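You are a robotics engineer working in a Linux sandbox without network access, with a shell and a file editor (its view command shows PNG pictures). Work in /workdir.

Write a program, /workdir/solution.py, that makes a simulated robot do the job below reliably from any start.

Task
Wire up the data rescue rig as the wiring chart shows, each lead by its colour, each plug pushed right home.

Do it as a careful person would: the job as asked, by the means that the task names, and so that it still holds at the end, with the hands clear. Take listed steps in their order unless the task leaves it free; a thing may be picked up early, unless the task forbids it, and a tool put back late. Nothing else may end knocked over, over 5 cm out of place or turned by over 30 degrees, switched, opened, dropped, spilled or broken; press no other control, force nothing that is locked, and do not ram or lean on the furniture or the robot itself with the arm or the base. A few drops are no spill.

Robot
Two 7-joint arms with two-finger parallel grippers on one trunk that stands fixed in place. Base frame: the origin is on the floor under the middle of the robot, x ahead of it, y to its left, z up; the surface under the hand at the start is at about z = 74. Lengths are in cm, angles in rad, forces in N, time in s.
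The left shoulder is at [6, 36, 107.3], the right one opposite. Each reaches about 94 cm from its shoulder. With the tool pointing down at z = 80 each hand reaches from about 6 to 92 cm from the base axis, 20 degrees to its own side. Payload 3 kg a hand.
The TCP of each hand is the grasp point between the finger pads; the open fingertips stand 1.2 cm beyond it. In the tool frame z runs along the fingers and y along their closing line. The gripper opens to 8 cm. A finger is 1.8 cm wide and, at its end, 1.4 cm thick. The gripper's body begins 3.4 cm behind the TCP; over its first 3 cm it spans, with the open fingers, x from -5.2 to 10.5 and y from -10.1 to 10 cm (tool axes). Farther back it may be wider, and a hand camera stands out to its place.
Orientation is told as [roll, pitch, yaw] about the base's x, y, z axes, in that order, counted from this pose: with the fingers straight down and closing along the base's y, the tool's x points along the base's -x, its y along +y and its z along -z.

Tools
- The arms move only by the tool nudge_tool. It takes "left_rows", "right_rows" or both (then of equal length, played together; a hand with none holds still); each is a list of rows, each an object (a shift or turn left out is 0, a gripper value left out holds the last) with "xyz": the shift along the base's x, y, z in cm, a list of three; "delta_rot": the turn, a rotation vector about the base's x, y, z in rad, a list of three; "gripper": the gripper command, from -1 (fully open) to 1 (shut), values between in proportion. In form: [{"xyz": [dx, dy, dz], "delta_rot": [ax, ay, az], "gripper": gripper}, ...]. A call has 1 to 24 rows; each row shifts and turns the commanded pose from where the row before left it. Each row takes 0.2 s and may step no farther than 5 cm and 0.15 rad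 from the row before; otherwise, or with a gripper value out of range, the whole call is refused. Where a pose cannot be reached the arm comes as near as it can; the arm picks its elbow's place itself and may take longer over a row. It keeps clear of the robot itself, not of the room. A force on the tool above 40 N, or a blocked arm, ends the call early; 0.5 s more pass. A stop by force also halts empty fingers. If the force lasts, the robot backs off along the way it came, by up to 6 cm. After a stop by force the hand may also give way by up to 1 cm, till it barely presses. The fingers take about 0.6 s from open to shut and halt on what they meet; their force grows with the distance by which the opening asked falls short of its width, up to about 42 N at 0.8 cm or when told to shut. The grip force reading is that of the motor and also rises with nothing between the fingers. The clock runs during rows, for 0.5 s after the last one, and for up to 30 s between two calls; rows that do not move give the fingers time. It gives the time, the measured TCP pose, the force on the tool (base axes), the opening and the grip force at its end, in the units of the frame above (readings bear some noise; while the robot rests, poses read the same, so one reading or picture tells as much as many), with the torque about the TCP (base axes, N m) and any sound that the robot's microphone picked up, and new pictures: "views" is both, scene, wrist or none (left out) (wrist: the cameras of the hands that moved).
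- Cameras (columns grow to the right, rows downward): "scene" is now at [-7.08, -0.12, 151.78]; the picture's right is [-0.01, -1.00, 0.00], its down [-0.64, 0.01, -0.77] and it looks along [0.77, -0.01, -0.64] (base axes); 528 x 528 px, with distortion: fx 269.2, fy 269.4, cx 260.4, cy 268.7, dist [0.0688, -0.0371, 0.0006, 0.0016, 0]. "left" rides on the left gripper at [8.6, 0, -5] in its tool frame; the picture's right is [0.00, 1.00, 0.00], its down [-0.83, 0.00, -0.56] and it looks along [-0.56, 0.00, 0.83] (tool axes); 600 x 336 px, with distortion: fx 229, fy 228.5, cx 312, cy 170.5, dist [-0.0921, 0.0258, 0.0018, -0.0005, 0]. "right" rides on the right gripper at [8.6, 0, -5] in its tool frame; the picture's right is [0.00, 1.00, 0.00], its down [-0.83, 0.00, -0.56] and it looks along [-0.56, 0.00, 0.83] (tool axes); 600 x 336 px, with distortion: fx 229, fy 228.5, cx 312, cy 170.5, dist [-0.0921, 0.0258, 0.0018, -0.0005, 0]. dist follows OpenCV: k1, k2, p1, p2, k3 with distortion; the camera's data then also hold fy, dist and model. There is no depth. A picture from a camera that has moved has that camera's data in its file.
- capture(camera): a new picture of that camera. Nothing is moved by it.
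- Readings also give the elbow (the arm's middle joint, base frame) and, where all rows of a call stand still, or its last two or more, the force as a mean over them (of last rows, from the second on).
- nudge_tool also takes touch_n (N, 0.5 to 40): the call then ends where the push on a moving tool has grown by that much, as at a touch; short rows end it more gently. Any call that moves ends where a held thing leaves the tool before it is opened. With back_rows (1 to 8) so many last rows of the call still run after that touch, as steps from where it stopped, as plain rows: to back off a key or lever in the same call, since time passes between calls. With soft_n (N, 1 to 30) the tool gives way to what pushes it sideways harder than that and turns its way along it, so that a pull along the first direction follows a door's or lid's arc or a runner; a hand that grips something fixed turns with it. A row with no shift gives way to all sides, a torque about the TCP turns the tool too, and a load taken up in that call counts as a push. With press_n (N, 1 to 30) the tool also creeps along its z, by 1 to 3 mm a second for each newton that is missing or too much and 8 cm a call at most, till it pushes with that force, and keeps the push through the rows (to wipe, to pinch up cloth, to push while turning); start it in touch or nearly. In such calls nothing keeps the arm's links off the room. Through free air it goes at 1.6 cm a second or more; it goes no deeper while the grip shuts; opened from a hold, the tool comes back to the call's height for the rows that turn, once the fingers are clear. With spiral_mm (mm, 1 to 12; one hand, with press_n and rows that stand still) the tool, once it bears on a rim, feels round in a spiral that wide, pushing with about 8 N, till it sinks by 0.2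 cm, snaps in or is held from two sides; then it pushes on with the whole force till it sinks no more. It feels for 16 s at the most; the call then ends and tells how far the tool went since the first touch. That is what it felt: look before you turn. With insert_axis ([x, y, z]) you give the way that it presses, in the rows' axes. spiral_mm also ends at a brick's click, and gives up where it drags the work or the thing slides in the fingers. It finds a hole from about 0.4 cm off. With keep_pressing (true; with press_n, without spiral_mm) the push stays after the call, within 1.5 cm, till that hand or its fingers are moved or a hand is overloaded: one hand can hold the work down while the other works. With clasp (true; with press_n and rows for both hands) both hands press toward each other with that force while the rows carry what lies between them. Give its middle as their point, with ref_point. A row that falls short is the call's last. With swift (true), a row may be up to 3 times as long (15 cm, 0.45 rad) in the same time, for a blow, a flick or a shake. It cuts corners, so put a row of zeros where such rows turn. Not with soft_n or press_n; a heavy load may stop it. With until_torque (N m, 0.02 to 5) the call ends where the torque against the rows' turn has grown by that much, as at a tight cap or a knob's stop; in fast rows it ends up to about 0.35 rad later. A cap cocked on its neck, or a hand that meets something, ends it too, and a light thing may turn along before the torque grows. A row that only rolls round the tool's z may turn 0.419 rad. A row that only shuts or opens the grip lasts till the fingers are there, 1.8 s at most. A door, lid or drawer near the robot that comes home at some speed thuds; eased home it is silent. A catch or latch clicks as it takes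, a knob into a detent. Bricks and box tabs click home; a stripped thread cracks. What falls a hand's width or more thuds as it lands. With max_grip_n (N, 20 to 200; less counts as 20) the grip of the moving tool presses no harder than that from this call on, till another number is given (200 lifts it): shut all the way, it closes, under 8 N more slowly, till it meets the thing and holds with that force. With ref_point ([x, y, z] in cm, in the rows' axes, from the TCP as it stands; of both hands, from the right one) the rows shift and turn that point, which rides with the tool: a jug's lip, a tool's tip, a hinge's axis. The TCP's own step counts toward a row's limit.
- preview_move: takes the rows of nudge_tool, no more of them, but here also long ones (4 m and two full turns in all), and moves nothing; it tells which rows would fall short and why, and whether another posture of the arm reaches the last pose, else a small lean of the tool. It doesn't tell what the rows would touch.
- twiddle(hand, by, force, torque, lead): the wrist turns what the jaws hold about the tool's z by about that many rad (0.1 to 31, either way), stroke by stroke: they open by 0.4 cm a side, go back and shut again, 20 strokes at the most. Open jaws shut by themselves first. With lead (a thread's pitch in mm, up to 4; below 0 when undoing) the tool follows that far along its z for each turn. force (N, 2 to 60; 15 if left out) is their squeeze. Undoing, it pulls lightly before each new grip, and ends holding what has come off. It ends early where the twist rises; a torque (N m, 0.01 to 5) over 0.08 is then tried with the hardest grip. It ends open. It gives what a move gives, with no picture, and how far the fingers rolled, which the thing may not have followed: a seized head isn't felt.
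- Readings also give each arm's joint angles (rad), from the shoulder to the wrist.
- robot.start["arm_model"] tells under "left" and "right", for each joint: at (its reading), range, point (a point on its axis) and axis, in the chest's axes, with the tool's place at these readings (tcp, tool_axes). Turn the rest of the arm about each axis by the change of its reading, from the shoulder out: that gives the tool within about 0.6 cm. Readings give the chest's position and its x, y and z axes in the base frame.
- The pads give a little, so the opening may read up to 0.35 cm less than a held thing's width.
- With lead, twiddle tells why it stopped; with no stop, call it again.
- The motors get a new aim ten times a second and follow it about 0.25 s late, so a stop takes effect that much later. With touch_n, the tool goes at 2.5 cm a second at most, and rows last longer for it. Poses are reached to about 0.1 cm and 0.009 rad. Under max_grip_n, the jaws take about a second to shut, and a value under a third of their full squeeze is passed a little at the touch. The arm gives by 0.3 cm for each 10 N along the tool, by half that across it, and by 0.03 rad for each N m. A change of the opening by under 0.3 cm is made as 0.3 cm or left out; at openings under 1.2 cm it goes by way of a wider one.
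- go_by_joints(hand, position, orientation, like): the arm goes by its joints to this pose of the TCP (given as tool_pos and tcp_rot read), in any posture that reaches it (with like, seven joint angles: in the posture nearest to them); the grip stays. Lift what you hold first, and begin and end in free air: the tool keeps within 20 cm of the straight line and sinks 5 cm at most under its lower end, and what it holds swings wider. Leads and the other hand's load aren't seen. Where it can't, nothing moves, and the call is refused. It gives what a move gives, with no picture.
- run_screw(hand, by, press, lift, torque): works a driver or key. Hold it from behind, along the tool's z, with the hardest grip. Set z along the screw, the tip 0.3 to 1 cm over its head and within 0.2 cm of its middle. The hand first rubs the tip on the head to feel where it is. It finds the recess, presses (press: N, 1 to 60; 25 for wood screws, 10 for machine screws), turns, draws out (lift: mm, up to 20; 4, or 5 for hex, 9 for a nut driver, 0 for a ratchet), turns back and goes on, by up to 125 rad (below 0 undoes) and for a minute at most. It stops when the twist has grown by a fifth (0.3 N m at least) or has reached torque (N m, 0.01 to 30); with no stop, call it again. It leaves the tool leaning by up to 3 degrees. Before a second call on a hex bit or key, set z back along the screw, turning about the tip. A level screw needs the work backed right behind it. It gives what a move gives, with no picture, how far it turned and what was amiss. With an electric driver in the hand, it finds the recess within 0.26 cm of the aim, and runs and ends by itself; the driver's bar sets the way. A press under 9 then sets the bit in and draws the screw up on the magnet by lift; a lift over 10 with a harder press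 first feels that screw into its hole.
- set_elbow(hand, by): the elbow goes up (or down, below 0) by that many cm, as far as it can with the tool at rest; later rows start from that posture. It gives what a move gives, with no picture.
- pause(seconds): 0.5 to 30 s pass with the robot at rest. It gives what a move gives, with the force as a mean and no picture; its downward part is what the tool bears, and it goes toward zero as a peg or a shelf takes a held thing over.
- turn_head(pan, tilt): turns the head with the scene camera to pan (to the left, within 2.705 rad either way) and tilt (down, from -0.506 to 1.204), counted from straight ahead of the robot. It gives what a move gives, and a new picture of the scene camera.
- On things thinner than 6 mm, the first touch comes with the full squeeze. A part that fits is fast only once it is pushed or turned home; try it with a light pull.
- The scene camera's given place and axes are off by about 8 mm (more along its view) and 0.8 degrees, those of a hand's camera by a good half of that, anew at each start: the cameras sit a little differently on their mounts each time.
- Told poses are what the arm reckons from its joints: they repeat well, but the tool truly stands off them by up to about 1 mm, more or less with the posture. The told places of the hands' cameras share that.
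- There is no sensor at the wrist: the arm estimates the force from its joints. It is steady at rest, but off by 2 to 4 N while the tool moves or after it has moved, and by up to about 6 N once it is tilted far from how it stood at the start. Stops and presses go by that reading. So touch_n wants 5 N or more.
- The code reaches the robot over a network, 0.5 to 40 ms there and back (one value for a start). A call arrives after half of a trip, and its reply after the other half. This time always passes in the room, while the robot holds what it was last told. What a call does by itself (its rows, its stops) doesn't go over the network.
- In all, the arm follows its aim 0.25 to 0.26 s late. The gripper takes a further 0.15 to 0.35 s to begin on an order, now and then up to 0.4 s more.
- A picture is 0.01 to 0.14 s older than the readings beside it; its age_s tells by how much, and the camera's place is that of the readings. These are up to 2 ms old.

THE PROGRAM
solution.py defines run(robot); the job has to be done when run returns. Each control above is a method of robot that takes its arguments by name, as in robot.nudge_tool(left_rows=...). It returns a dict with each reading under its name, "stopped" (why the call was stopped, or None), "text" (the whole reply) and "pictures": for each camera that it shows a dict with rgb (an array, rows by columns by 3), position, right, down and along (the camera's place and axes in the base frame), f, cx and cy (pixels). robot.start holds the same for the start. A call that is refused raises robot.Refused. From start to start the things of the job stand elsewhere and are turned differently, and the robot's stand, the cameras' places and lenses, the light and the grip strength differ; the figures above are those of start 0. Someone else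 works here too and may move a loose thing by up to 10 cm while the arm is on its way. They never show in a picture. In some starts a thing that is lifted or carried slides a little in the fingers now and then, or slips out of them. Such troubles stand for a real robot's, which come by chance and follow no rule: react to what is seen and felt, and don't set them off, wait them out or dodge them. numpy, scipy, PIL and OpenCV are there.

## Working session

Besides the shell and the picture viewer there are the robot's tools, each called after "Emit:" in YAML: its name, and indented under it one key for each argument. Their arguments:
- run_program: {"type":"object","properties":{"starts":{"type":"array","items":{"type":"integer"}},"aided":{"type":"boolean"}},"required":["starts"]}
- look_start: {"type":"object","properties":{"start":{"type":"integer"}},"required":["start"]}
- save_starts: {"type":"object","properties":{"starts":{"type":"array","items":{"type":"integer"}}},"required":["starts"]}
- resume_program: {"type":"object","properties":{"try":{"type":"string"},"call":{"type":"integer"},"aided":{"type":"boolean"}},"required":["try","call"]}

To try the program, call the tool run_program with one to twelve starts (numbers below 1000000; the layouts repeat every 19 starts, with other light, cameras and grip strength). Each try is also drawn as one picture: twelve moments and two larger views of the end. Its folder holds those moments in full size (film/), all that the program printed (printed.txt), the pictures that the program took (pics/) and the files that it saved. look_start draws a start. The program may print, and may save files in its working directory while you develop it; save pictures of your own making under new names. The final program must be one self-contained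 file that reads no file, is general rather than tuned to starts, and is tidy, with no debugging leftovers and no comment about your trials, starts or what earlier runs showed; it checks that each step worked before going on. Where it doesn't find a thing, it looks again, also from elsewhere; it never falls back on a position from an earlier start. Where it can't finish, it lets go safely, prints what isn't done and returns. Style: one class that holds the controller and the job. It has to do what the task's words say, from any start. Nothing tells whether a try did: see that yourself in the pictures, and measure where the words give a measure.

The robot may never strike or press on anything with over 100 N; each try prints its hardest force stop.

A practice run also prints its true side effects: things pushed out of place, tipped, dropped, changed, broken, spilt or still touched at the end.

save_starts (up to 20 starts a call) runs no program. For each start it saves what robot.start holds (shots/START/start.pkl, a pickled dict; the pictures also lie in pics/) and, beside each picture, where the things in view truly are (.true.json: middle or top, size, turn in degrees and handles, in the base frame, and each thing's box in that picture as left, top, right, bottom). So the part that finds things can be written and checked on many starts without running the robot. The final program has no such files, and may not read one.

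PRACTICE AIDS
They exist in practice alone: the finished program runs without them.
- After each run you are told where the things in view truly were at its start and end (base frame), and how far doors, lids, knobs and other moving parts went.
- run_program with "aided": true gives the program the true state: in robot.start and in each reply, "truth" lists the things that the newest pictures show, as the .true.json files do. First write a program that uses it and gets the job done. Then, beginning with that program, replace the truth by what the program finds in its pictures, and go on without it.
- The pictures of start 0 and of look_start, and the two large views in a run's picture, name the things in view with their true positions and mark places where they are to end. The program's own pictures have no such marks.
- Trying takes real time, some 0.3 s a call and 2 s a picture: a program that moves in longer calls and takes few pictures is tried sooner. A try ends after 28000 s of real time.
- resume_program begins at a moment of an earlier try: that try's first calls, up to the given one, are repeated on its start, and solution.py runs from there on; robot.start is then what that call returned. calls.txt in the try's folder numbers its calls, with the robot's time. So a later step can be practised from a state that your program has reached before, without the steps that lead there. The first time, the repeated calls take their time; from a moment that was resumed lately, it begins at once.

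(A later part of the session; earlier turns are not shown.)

```bash
cd /workdir; sed -n 900,1420p solution.py
```

```text
        """How to take a lead and lay its plug down in a better place, or None. A plug goes along
        with a hold near it, and only trails behind a far one."""
        pinches, bars, anchors, plans = self.pinches(plug), self.bars(plug), self.anchors(plug.colour), []
        for cost, place in self.landings(plug, socket) if pinches else ():
            back = plug.pose[:2] - place[:2]
            astray = np.linalg.norm(back - max(back @ self.heading(place[5]), 0) * self.heading(place[5]))
            for pinch in pinches:
                length = pinch.hold.length
                point = place[:2] - length * self.heading(place[5])
                if point[0] < BENCH_EDGE + (-7.0 if anchors and length > 9.0 else 1.5) or abs(point[1]) > 42:
                    continue
                if any(np.linalg.norm(point - anchor) > LEAD_LENGTH[plug.colour] - length - 5.0 for anchor in anchors):
                    continue
                turn = self.wrapped(place[5] + pinch.back - pinch.pose[5])
                total = pinch.cost + cost + 0.4 * abs(turn) + astray * max(length - 7.0, 0) / 15
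                total += 6.0 * any((bar - point[1]) * (bar - pinch.pose[1]) < 0 for bar in bars)
                total += 0.7 * max(BENCH_EDGE + 1.5 - point[0], 0)
                plans.append((total, pinch, point, turn))
        options = []
        for total, pinch, point, turn in sorted(plans, key=lambda plan: plan[0])[:400]:
            goal = self.low_pose(point, pinch.pose[5] + turn, 4, pinch.hold.gap + 0.3)
            options.append((total + 0.5 * self.strain(pinch.hand, goal), pinch, goal))
        for total, pinch, goal in sorted(options, key=lambda option: option[0]):
            if np.isinf(total) or self.plugs_in(goal[:2], goal[5], (-1.2, 1.2), 2.6, plug):
                continue
            lift = max(0.8 * pinch.hold.length, 4.0) if plug.pose[0] < BENCH_EDGE + 1.5 else 2.0
            start = pinch.pose + [0, 0, lift, 0, 0, 0]
            middle = np.r_[min(start[0], goal[0]), (start[1] + goal[1]) / 2, start[2:]]
            path = [start, middle if start[0] > goal[0] else start, self.at_height(goal, start[2])]
            for anchor in anchors:
                tether = max(np.linalg.norm(pose[:2] - anchor) for pose in (start, goal)) + 0.3
                radius = np.sqrt(max(tether ** 2 - (start[2] - SOCKET_Z) ** 2, tether ** 2 / 3))
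                for pose in path:
                    pose[:2] = anchor + (pose[:2] - anchor) * min(radius / np.linalg.norm(pose[:2] - anchor), 1)
            path.append(goal)
            if all(self.lack(a + (b - a) * k, pinch.hold.width + 1.4) <= 0
                   for a, b in zip(path, path[1:]) for k in (0.25, 0.5, 0.75, 1)):
                return Record(deed='carry', plug=plug, point=pinch.pose[:2], hand=pinch.hand, pose=pinch.pose,
                              opening=pinch.hold.opening, width=pinch.hold.width, path=path, cost=3.0 + total)
        return None

    def plan_rake(self, plug):
        """How to draw a cord away from the devices with the shut fingers, or None."""
        cord, best = self.cord_of(plug), None
        for index in range(3, min(len(cord) - 6, 70), 2):
            point, way = cord[index], cord[index - 2] - cord[index + 2]
            if point[0] < -11.0 or abs(way[0]) > abs(way[1]):
                continue
            edges = (point + [shift, 0] for shift in np.arange(0.4, 3.5, 0.15))
            bare = (edge for edge in edges if not self.labels_at(self.patch(edge, 0, (-0.2, 0.7), (-1.6, 1.6))).any())
            edge = next(bare, None)
            if edge is None or self.plugs_in(edge, 0, (-0.3, 1.9), 1.7):
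                continue
            poses = (self.raking_pose(edge, tilt) for tilt in (10, 16, 22, 26))
            pose = next((pose for pose in poses if self.lack(pose, 0.0) <= 0), None)
            if pose is None:
                continue
            end = np.array([-13.2, edge[1]])
            lane = self.patch(edge, 0, (end[0] - edge[0] - 0.5, 0), (-1.7, 1.7), 0.25)
            labels = self.labels_at(lane)
            cost = 4.5 + 0.15 * index + 1.0 * len(set(labels) - {0, self.number(plug.colour)})
            cost += 4.0 * (self.arch_over(edge, 0, (end[0] - edge[0], 1.8), 1.7) > 1.2)
            cost += self.setback_cost(plug.colour, 'rake', point)
            cost += 2.0 * self.plugs_in(edge, 0, (end[0] - edge[0] - 2.0, 0), 2.0, plug)
            cost += 2.0 * self.plugs_in(np.array([-12.0, plug.pose[1]]), 0, (-3.0, 9.0), 2.0, plug)
            strain, hand = min((self.strain(hand, pose) + 0.01 * abs(edge[1] - 25 * side), hand)
                               for hand, side in SIDE.items())
            if np.isfinite(strain) and (best is None or cost + strain < best.cost):
                best = Record(deed='rake', plug=plug, point=point, hand=hand, pose=pose,
                              end=self.raking_pose(end, 10), cost=cost + strain)
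        return best

    def raking_pose(self, edge, tilt):
        """The pose that puts the near edge of the fingertips on this place of the bench."""
        lean = np.radians(tilt)
        return self.low_pose(edge + [PAD_HALF * np.cos(lean) - PAD_BELOW * np.sin(lean), 0], 0.0, tilt, 0.06)

    # ---------------------------------------------------------------- what to do next

    def errands(self):
        """Each loose plug with its socket; the left plug of a lead goes to the left socket."""
        pairs = []
        for colour, sockets in WIRING.items():
            empty = sorted((socket for socket in sockets if socket not in self.seated), key=SOCKETS.get)
            plugs = [plug for plug in self.plugs if plug.colour == colour]
            hidden = self.hidden_plug(colour) if len(plugs) < len(empty) else None
            pairs += zip(sorted(plugs + [hidden] * (hidden is not None), key=lambda plug: plug.pose[1]), empty)
        return pairs

    def orders(self, errands):
        """For each errand, the order that begins with it and hooks the fewest leads round each other:
        its cost, and how far each plug has to be drawn back before its turn."""
        anchored = {seat.colour for seat in self.seated.values()}
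        covers = [self.covers(plug) for plug, _ in errands]

        def begin_with(index, done):
            plug, socket = errands[index]
            started = [errands[k][0].colour for k in done]
            fixed = [y for y, colour in covers[index] if colour in anchored]
            fixed += [SOCKETS[errands[k][1]][0] for k in done if errands[k][0].colour != plug.colour]
            loose = [y for y, colour in covers[index] if colour not in started]
            needs = [self.draw_needed(plug.pose[1], self.outward(plug), socket, bars)
                     for bars in (fixed, fixed + loose)]
            if plug.colour in started:
                cost = 0.5 * (needs[1] > 0) + 0.06 * needs[1] + 3.0 * (needs[1] > 30)
            else:
                cost = 3.5 * (needs[0] > 0) + 2.0 * (needs[1] > 0)
            cost += 0.3 * len({other.colour for k, (other, _) in enumerate(errands) if k not in done}
                              & (anchored | set(started)) - {plug.colour})
            rest, draws = best_after(done | {index})
            return cost + rest, {**draws, index: needs[1]}

        @lru_cache(maxsize=None)
        def best_after(done):
            return min((begin_with(index, done) for index in range(len(errands)) if index not in done),
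                       key=lambda order: order[0], default=(0.0, {}))

        return [begin_with(index, frozenset()) for index in range(len(errands))]

    def plan_errand(self, plug, socket, partner, draw):
        """How to put a plug in, or to bring it to where it can be taken; or None."""
        plans = [self.plan_grasp(plug, socket, partner, draw)]
        if (plans[0] is None or plans[0].cost > 5.0) and len(self.cord_of(plug)) > 12:
            plans += [self.plan_carry(plug, socket), self.plan_rake(plug) if plug.pose[0] > -11.5 else None]
        return min((plan for plan in plans if plan is not None), key=lambda plan: plan.cost, default=None)

    def choose(self):
        """The next deed, or None."""
        errands, ranked, best = self.errands(), [], None
        for (plug, socket), (cost, draws) in zip(errands, self.orders(errands)):
            partner, draw = next(((other, draws[k]) for k, (other, _) in enumerate(errands)
                                  if other.colour == plug.colour and other is not plug), (None, 0.0))
            if partner is None or partner.pose[0] < BENCH_EDGE + 0.8 or not len(self.cord_of(partner)):
                draw = 0.0
            cost -= 20.0 * (plug.pose[0] < BENCH_EDGE + 0.8)
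            cost += 1.0 * sum(entry[0] == plug.colour for entry in self.setbacks[-4:])
            ranked.append((cost, plug, socket, partner, draw))
        for cost, plug, socket, partner, draw in sorted(ranked, key=lambda entry: entry[0]):
            if best is not None and best[0] <= cost:
                break
            plan = self.plan_errand(plug, socket, partner, draw)
            if plan is not None and (best is None or cost + 0.25 * plan.cost < best[0]):
                best = cost + 0.25 * plan.cost, plan
    # ---------------------------------------------------------------- deeds

    def approach(self, hand, pose, opening, settle=0):
        """Sends the other hand out of the way and brings this one over a place and down to the pose."""
        self.move({OTHER[hand]: [self.rest_pose(OTHER[hand])]}, slack=5.0)
        self.move({hand: [self.at_height(pose, max(TRAVEL_Z, pose[2])), pose]}, opening=opening, settle=settle)

    def feel(self, hand, poses, step, force):
        """Moves until the hand meets something; True if it went all the way."""
        try:
            self.move({hand: poses}, step=step, touch_n=force)
        except RuntimeError:
            return False
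        return True

    def lower(self, hand, pose, slant=0.0):
        """Sets the fingers down, and stops if they meet something; gives the arm's offset there."""
        offset = self.reach(hand, pose + [-slant, 0, 2.6, 0, 0, 0])
        heights = (2.1, 1.6, 1.2, 0.85, 0.55, 0.35, 0.2, 0.1, 0.0, 0.0)
        self.feel(hand, [pose + offset + [-slant * min(z, 1), 0, z, 0, 0, 0] for z in heights], 0.6, 12.0)
        error = self.where(hand) - pose
        if np.linalg.norm(error[:2]) > 0.35 or error[2] > 0.2:
            raise RuntimeError(f'the {hand} hand did not get down to its place')
        return offset

    def rake(self, plan):
        hand = plan.hand
        self.approach(hand, self.at_height(plan.pose - [0.4, 0, 0, 0, 0, 0], 10.0), 0.0)
        end = plan.end + self.lower(hand, plan.pose, slant=0.4)
        for _ in range(3):
            if self.feel(hand, [end], 1.0, 15.0):
                break
            self.move({hand: [self.aimed(hand, z=0.1)]})
            end[2] += 0.1
        self.move({hand: [self.aimed(hand, 0.6, 0, 0.1), self.aimed(hand, 0.6, 0, 3.0)]}, step=1.5)

    def carry(self, plan):
        hand = plan.hand
        self.approach(hand, self.at_height(plan.pose, 10.0), plan.opening)
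        self.lower(hand, plan.pose)
        self.grip(hand, 0.0)
        if not 0.25 * plan.width < self.width(hand) < plan.width + 0.5:
            self.grip(hand, plan.opening)
            raise RuntimeError(f'the {plan.plug.colour} lead is not in the fingers')
        self.move({hand: plan.path}, step=1.5, touch_n=12.0)
        self.grip(hand, plan.width + 1.4)
        self.shed(hand, (plan.path[1] - plan.path[-1])[:2])

    def shed(self, hand, back):
        """Backs the opened fingers away from any cord that they have pushed along, so as not to lift it."""
        clear = self.aimed(hand, *(back * 3.5 / max(np.linalg.norm(back), 3.5)), 1.8)
        if self.lack(clear, self.width(hand)) <= 0:
            self.feel(hand, [self.aimed(hand, z=1.8), clear], 1.5, 10.0)

    def flatten(self, hand, kind, pose, gap):
        """Takes a propped plug lightly and presses it flat on the mat; gives its pose there."""
        rise = pose[2] + GRASP_BACK * np.sin(pose[4]) - kind.height / 2 + 0.25
        offset = self.lower(hand, self.grasp_pose(pose, rise))
        self.grip(hand, kind.width - 0.25)
        before = self.where(hand)
        back = (BODY / 2 + kind.tip) * (1 - np.cos(pose[4])) * self.heading(pose[5])
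        goal = self.grasp_pose(pose - [*back, 0, 0, 0, 0], 0.0)
        self.feel(hand, [goal + offset, goal + offset - [0, 0, 0.7, 0, 0, 0]], 0.15, 18.0)
        if self.where(hand)[2] > goal[2] + 0.7:
            self.grip(hand, kind.width + 1.0)
            self.lower(hand, self.grasp_pose(pose, gap))
        return pose + np.r_[(self.where(hand) - before)[:2], 0, 0, 0, 0]

    def is_square(self, hand, colour):
        """Whether the fingers hold a plug by its sides, as they must to put it in."""
        return abs(self.thickness(hand) - self.kind(colour).width) < 0.1

    def close_on(self, plan, guess):
        """Finds a plug from just above it, and shuts the fingers on its body; gives where it lay."""
        hand, colour, kind = plan.hand, plan.plug.colour, self.kind(plan.plug.colour)
        opening, yaw = kind.width + 1.0, self.easiest(hand, guess)[0][5]
        hover = self.pose(*(guess[:2] + 3.5 * self.heading(yaw)), 9.0, np.degrees(yaw), -10)
        hover[2] += max(self.lack(hover, opening) + 1.0, 0)
        self.approach(hand, hover, opening, settle=2)
        view = self.look(hand)
        pose, misfit = self.fit_plug(view, colour, guess, (0.5, 0.5, 0, 0, 0, 0.3))
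        if misfit > 0.35 or np.linalg.norm(pose[:2] - guess[:2]) > 0.8:
            raise RuntimeError(f'the {colour} plug is no longer where it was')
        pose[5] = yaw + self.wrapped(pose[5] - yaw)
        if pose[3] == 0 and guess is plan.plug.pose:
            pose = self.fit_pitch(view, colour, pose)
        self.move({hand: [self.at_height(self.grasp_pose(pose, plan.gap), hover[2])]}, step=3.0)
        if pose[4] > 0:
            pose = self.flatten(hand, kind, pose, plan.gap)
        else:
            self.lower(hand, self.grasp_pose(pose, plan.gap))
        self.grip(hand, 0.0)
        return pose

    def take(self, plan):
        """Takes a plug by its body; gives its pose in the hand's frame. A cord beside the plug can
        squeeze it out of place as the fingers shut; then it is taken anew."""
        hand, plug, kind = plan.hand, plan.plug, self.kind(plan.plug.colour)
        opening, pose = kind.width + 1.0, self.close_on(plan, plug.pose)
        if self.is_square(hand, plug.colour):
            flat = np.r_[pose[:2], kind.height / 2, 0, 0, pose[5]]
            found, misfit = self.fit_plug(self.look(hand), plug.colour, flat, (0.7, 0.7, 0, 0, 0, 0))
            if misfit < 0.3 and np.linalg.norm(found - flat) > 0.5:
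                self.grip(hand, opening)
                self.rise(hand)
                pose = self.close_on(plan, found)
        if not self.is_square(hand, plug.colour):
            self.grip(hand, opening)
            self.feel(hand, [self.aimed(hand, *(-0.45 * self.heading(pose[5])))], 0.5, 10.0)
            self.grip(hand, 0.0)
        if not kind.height - 0.1 < self.thickness(hand) < np.hypot(kind.width, kind.height):
            self.grip(hand, opening + 0.3)
            raise RuntimeError(f'the {plug.colour} plug is not alone in the fingers')
        now = self.where(hand)
        along = (pose[:2] - now[:2]) @ self.heading(now[5])
        high = kind.height if self.is_square(hand, plug.colour) else kind.width
        lying = np.r_[now[:2] + along * self.heading(now[5]), high / 2, 0, 0, now[5]]
        clear = self.aimed(hand, *(-2.5 * self.heading(now[5])), 0.3)
        if plan.covered and self.lack(clear, kind.width) <= 0:
            self.feel(hand, [self.aimed(hand, z=0.3), clear], 0.5, 10.0)
        return self.compose(self.inverse(now), lying)

    def draw_through(self, hand, pose, socket):
        """Pulls the held plug's lead along, then brings the slack back low along the devices. It then
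        lies in a flat bow; one that stood up would twist the other plug over."""
        self.feel(hand, [self.at_height(self.aimed(hand), min(pose[2], TRAVEL_Z + 1)), pose], 2.0, 8.0)
        now = self.aimed(hand)
        y = np.clip(now[1], -43, 35)
        bow = [np.r_[-13.0, y, BOW_Z, now[3:]], self.pose(-8.0, y - 5.0 * np.sign(now[5]), BOW_Z, 0.0, GRASP_TILT),
               self.pose(-7.0, SOCKETS[socket][0], CARRY_Z, 0.0, GRASP_TILT)]
        self.move({hand: bow}, step=2.0)

    def turn_over(self, plan, held):
        """Has the other hand take a plug that is held askew or on its edge by its front, and turn it
        flat between the opened fingers. Gives its pose in the hand's frame then."""
        hand, helper, colour = plan.hand, OTHER[plan.hand], plan.plug.colour
        kind, side = self.kind(colour), SIDE[hand]
        y = np.clip(SOCKETS[plan.socket][0], -18.0 - self.rig[1], 18.0 - self.rig[1])
        level = self.pose(-14.0, y, 12.5, -70 * side, GRASP_TILT)
        raised = self.pose(-14.0, y, 12.5, -70 * side, GRASP_TILT + 25, 20 * side)
        self.move({hand: [self.at_height(self.aimed(hand), CARRY_Z), level, raised]}, step=2.0, settle=1, touch_n=14.0)
        axis = self.compose(self.where(hand), np.r_[0, 0, held[2:]])

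        def helping(back, roll):
            rolled = self.compose(axis, self.pose(PAD_HALF + PAD_BELOW + 0.3 + back, 0, 0, roll=roll))
            return self.compose(rolled, self.pose(0, 0, 0, tilt=-90))

        on_edge, rise = self.thickness(hand) < kind.width, (kind.width - kind.height) / 2
        first, flat = (0.0, 90.0 * self.outward(plan.plug)) if on_edge else (90.0 * side, 90.0 * side)
        self.move({helper: [helping(9.0, first)]}, opening=3.2)
        try:
            offset = self.reach(helper, helping(2.5, first))
            self.move({helper: [helping(0.0, first) + offset]}, step=0.5, settle=1, touch_n=10.0)
            self.grip(helper, 0.0)
            if self.thickness(helper) > kind.height - 0.2:
                self.grip(hand, 3.2)
                self.move({helper: [helping(0.0, roll) + offset for roll in np.linspace(first, flat, 13)],
                           hand: [self.compose(self.aimed(hand), self.pose(0, 0, rise))]}, settle=1)
        finally:
            self.grip(hand, 0.0)
            self.grip(helper, 3.2)
            away = self.compose(self.aimed(helper), self.pose(0, 0, 9.0))
            self.move({helper: [away, self.rest_pose(helper)]}, slack=5.0)
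            self.move({hand: [level]})
        if not self.is_square(hand, colour):
            raise RuntimeError(f'the {colour} plug could not be turned flat')
        return held - [0, 0, rise, 0, 0, 0]

    def inspect(self, hand, colour, held):
        """Looks how the plug sits in the fingers; gives its pose in the hand's frame."""
        view, now = self.look(hand), self.where(hand)
        expected = self.compose(now, held)
        pose, misfit = self.fit_plug(view, colour, expected, (0, 0.1, 0, 0, 0, 0))
        shifted, rest = self.fit_plug(view, colour, expected, (0, 0.1, 0.3, 0, 0.1, 0))
        if rest < misfit - 0.03 and (abs(shifted[2] - pose[2]) > 0.17 or abs(shifted[4] - pose[4]) > 0.07):
            pose, misfit = shifted, rest
        if misfit > 0.3 or self.width(hand) < self.kind(colour).width - 0.3:
            raise RuntimeError(f'the {colour} plug has slipped')
        return self.compose(self.inverse(now), pose)

    def holding_at(self, held, colour, tip):
        """The hand's pose that holds the plug square to the devices with its tip at this point."""
        pitch = np.clip(0.0, held[4] - np.radians(15), held[4])
        if abs(pitch) > np.radians(8):
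            raise RuntimeError(f'the {colour} plug has turned in the fingers')
        plug = self.compose(np.r_[tip, 0, pitch, 0], self.pose(-BODY / 2 - self.kind(colour).tip, 0, 0))
        return self.compose(plug, self.inverse(held))

    def push(self, hand, start, offset, depth, gentle=False, snapped=False):
        """Pushes the held plug on in steps until it stands firm, then eases off. At the pose start its
        tip is at the socket's mouth; depth counts from there. A gentle push ends early where the tip
        has not entered. Gives whether the plug snapped home, and the depth reached."""
        idle, command, load = self.force(hand)[0], depth, 0.0
        while command < 3.5:
            limit = 19.0 if snapped else 32.0 if depth > 0.3 else 13.0 if gentle and depth < 0.15 else 27.0
            if load >= limit:
                break
            command += min(0.25, (34.0 - load) / STIFFNESS)
            try:
                self.move({hand: [start + offset + [command, 0, 0, 0, 0, 0]]}, settle=1, slack=2.0)
            except RuntimeError:
                return snapped or self.heard_snap(), self.where(hand)[0] - start[0]
            snapped = snapped or self.heard_snap()
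            load, depth = idle - self.force(hand)[0], self.where(hand)[0] - start[0]
        self.move({hand: [self.aimed(hand, x=min(8.0 - load, 0) / STIFFNESS)]}, settle=1, slack=2.0)
        return snapped or self.heard_snap(), depth

    def heard_snap(self):
        return 'snap' in str(self.state.get('heard'))

    def insert(self, hand, colour, socket, held):
        """Pushes the held plug into its socket until it snaps home, and lets go of it. One that meets
        the face tells how far it sticks out; one that jams half way has been tipped up by its cord."""
        mouth = np.array([0.0, SOCKETS[socket][0], SOCKET_Z])
        seat = Record(colour=colour, snapped=False, first=None, pushes=0, pressed=False, loose=True)
        self.seated[socket] = seat
        for up, gentle in ((0, True), (0, False), (0.2, True), (-0.2, True)):
            held = self.inspect(hand, colour, held)
            start = self.holding_at(held, colour, mouth + [0, 0, up])
            before = start - [1.5, 0, 0, 0, 0, 0]
            offset = self.reach(hand, before, step=1.5)
            self.move({hand: [before + offset + [0.6, 0, 0, 0, 0, 0]]}, step=0.3, settle=1)
            offset[1:3] += (start - self.where(hand))[1:3] / 2
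            seat.snapped, depth = self.push(hand, start, offset, -0.9, gentle)
            if seat.snapped:
                self.grip(hand, self.kind(colour).width + 1.0)
                return
            self.move({hand: [before - [1.0, 0, 0, 0, 0, 0]]}, step=1.0, settle=2)
            held = self.compose(held, self.pose(-depth * (depth < 0.3), 0, 0, tilt=5.0 * (depth > 0.5)))
        raise RuntimeError(f'the {colour} plug does not go into {socket}')

    def plug_in(self, plan):
        hand, colour, socket = plan.hand, plan.plug.colour, plan.socket
        held = self.take(plan)
        if plan.draw is not None:
            self.draw_through(hand, plan.draw, socket)
        if self.thickness(hand) < self.kind(colour).height - 0.2:
            raise RuntimeError(f'the {colour} plug has slipped')
        if not self.is_square(hand, colour):
            held = self.turn_over(plan, held)
        ready = self.holding_at(held, colour, [-4.0, SOCKETS[socket][0], SOCKET_Z])
        self.move({hand: [self.at_height(self.aimed(hand), CARRY_Z), self.at_height(ready, CARRY_Z), ready]},
                  step=2.0, settle=2, touch_n=14.0)
        self.insert(hand, colour, socket, held)
        self.shifts = [entry for entry in self.shifts if entry[0] != colour]

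    def press_home(self, socket):
        """Takes hold of a plug that is in, which sets it straight, and pushes it until it stands firm."""
        seat, home = self.seated[socket], self.home_pose(socket)
        kind, out = self.kind(seat.colour), max(seat.out, 0.0)
        seat.pushes += 1
        grasp = self.grasp_pose(home - [out, 0, 0, 0, 0, 0], SOCKET_Z - kind.height / 2 + 0.1)
        aside = np.array([0, np.clip(seat.aside, -0.5, 0.5) * seat.loose, 0, 0, 0, 0])
        hand = min(SIDE, key=lambda hand: self.strain(hand, grasp) + 0.01 * abs(home[1] - 25 * SIDE[hand]))
        self.approach(hand, self.at_height(grasp, 10.0), kind.width + (1.8 if seat.loose or seat.pushes > 1 else 1.0))
        offset = self.lower(hand, grasp + aside)
        if aside.any():
            self.move({hand: [grasp + offset]}, step=0.3)
        self.grip(hand, 0.0)
        if abs(self.thickness(hand) - kind.width) < 0.3:
            depth = kind.tip - out
            self.push(hand, grasp - [depth, 0, 0, 0, 0, 0], offset, depth, snapped=seat.snapped and out < 0.3)
            seat.first, seat.snapped = None, True
        elif self.width(hand) < CORD + 0.2:
            del self.seated[socket]
        self.grip(hand, kind.width + 1.0)
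        self.rise(hand)

    def let_go(self, hand):
        """Lays down on the mat whatever the hand still holds."""
        if self.state[hand + '_grasp_force'] < 10.0 or not 0.1 < self.width(hand) < 2.5:
            return
        now = self.aimed(hand)
        place = self.low_pose((np.clip(now[0], -18.0, -13.5), np.clip(now[1], -39, 39)), now[5], GRASP_TILT, 0.5)
        self.feel(hand, [self.at_height(place, now[2] + 1.0)], 1.5, 10.0)
        self.feel(hand, [self.at_height(self.aimed(hand), place[2])], 1.5, 10.0)
        self.grip(hand, self.width(hand) + 1.2)

    def withdraw(self):
        """Brings both hands up, and into the ready posture if they have strayed from it."""
        for hand in SIDE:
            self.rise(hand)
        for hand in SIDE:
            joints = np.abs(self.state[hand + '_joint angles'])
            if joints[0] > 1.4 or joints[2] > 0.9 or joints[4] > 1.0:
                self.straighten(hand)

    # ---------------------------------------------------------------- the job

    def review(self):
        """Counts the last shift as a setback if it has left its plug where it was."""
        plan, self.last_shift = self.last_shift, None
        if plan is not None and any(np.linalg.norm((plug.pose - plan.plug.pose)[:2]) < 2.0
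                                    for plug in self.plugs if plug.colour == plan.plug.colour):
            self.setbacks.append((plan.plug.colour, plan.deed, plan.point))

    def step(self):
        """Looks, and does one deed; False once there is nothing left that can be done."""
        self.withdraw()
        for shift in (0.0, 5.0, -5.0):
            self.survey(shift)
            self.review()
            complete = len(self.seated) == 2 * len(WIRING)
            doubtful = {socket: seat for socket, seat in self.seated.items()
                        if seat.pushes < MAX_PUSHES and (seat.loose or complete and not seat.pressed)}
            for socket in sorted(doubtful, key=SOCKETS.get):
                self.press_home(socket)
                doubtful[socket].pressed = complete
            if doubtful:
                return True
            plan = self.choose()
            if plan is not None or complete:
                break
        if plan is None:
            return False
        for seat in self.seated.values():
            seat.pressed = False
        if plan.deed != 'grasp':
            self.shifts.append((plan.plug.colour, plan.deed))
        try:
            {'grasp': self.plug_in, 'carry': self.carry, 'rake': self.rake}[plan.deed](plan)
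        except RuntimeError:
            self.setbacks.append((plan.plug.colour, plan.deed, plan.point))
            raise
        self.last_shift = None if plan.deed == 'grasp' else plan
        return True

    def park(self):
        self.withdraw()
        self.move({hand: [self.rest_pose(hand)] for hand in SIDE}, opening=8.0, slack=10.0)

    def attempt(self, deed):
        """Gives what a deed gives; if it goes wrong, lays down what the hands hold and gives None."""
        try:
            return deed()
        except (RuntimeError, self.robot.Refused) as trouble:
            print('Setback:', trouble)
            for hand in SIDE:
                self.let_go(hand)
            return None

    def work(self):
        if any(self.attempt(self.calibrate) for _ in range(2)):
            for _ in range(MAX_STEPS):
                if self.attempt(self.step) is False:
                    break
        else:
            print('The rig was not found.')
        self.attempt(self.park)
        missing = [f'{colour} into {socket}' for colour, sockets in WIRING.items() for socket in sockets
                   if socket not in self.seated or self.seated[socket].loose]
        print('Not done: ' + ', '.join(missing) if missing else 'All eight plugs are home.')


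def run(robot):
    RigWirer(robot).work()
```

```bash
cd /workdir; sed -n 640,675p solution.py; echo >> src/e_plan.py; bash mk.sh final; grep -n -B2 -A1 -- '# ------' solution.py | head -60; python - <<'E'
import ast,re
src=open('solution.py').read()
t=ast.parse(src)
names=[n.name for n in ast.walk(t) if isinstance(n,ast.FunctionDef)]
for n in names:
    if len(re.findall(r'\b'+n+r'\b',src))<2: print('unused def',n)
for n in t.body:
    if isinstance(n,ast.Assign):
        for x in ast.walk(n.targets[0]):
            if isinstance(x,ast.Name) and len(re.findall(r'\b'+x.id+r'\b',src))<2: print('unused const',x.id)
# unused locals
for f in ast.walk(t):
    if isinstance(f,ast.FunctionDef):
        st={x.id for x in ast.walk(f) if isinstance(x,ast.Name) and isinstance(x.ctx,ast.Store)}|{a.arg for a in f.args.args}
        ld={x.id for x in ast.walk(f) if isinstance(x,ast.Name) and isinstance(x.ctx,ast.Load)}
        u=st-ld-{'_','self'}
        if u: print(f.name,u)
print(len(src.splitlines()))
E
grep -n "open(\|pickle\|truth" solution.py
```

```text
        cells = np.argwhere(self.labels == self.number(colour)) * MAP_CELL + [MAP_X[0], MAP_Y[0]]
        if not known and len(cells):
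            half = self.trace(colour, cells[len(cells) // 2])
            known = [self.trace(colour, half[-1])] if len(half) else []
        cord = known[0][::-1] if known else ()
        if len(cord) < 24:
            return None
        way = cord[0] - cord[6]
        pose = np.r_[cord[2], 0.6, 0, 0, np.arctan2(way[1], way[0])]
        return Record(colour=colour, pose=pose, misfit=1.0, cord=cord[6:])

    def home_pose(self, socket):
        return self.pose(-BODY / 2, SOCKETS[socket][0], SOCKET_Z)

    def fit_seated(self, colour, socket):
        """How far a plug in a socket is off its home pose, and the misfit of its outline. One that
        the survey does not show well is looked at again from straight above."""
        home, spread = self.home_pose(socket), (0.5, 0.1, 0, 0, 0, 0.03)
        pose, misfit = self.fit_plug(self.view_over(home[1]), colour, home, spread)
        if misfit > 0.33:
            hand = 'left' if home[1] + self.rig[1] > 0 else 'right'
            self.approach(hand, self.overlook(home[1]), 8.0, settle=1)
            pose, misfit = self.fit_plug(self.look(hand), colour, home, spread)
        return pose - home, misfit

    def check_seats(self):
        """Notes for each plug that was put in whether it is home, has crept out or is gone."""
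        for socket, seat in list(self.seated.items()):
            error, misfit = self.fit_seated(seat.colour, socket)
            seat.out, seat.aside = -error[0], error[1]
            if misfit > 0.5 or seat.out > 1.2:
                del self.seated[socket]
                continue
            if seat.first is None:
                seat.first = seat.out
            seat.loose = seat.out > min(0.27, seat.first + 0.15) or abs(error[5]) > 0.1 or not seat.snapped
84-                              for y in np.linspace(-half, half, int(half / 0.3) + 2)])
85-
86:    # ---------------------------------------------------------------- frames and motion
87-
--
220-        self.aim[hand] = self.reading(hand)
221-
222:    # ---------------------------------------------------------------- cameras
223-
--
274-        return view.shares
275-
276:    # ---------------------------------------------------------------- the rig
277-
--
380-        return False
381-
382:    # ---------------------------------------------------------------- the leads
383-
--
675-            seat.loose = seat.out > min(0.27, seat.first + 0.15) or abs(error[5]) > 0.1 or not seat.snapped
676-
677:    # ---------------------------------------------------------------- what a hand can do where
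678-
--
975-        return self.low_pose(edge + [PAD_HALF * np.cos(lean) - PAD_BELOW * np.sin(lean), 0], 0.0, tilt, 0.06)
976-
977:    # ---------------------------------------------------------------- what to do next
978-
--
1043-        return best and best[1]
1044-
1045:    # ---------------------------------------------------------------- deeds
1046-
--
1330-                self.straighten(hand)
1331-
1332:    # ---------------------------------------------------------------- the job
1333-
unused def run
unused def __init__
1400
```

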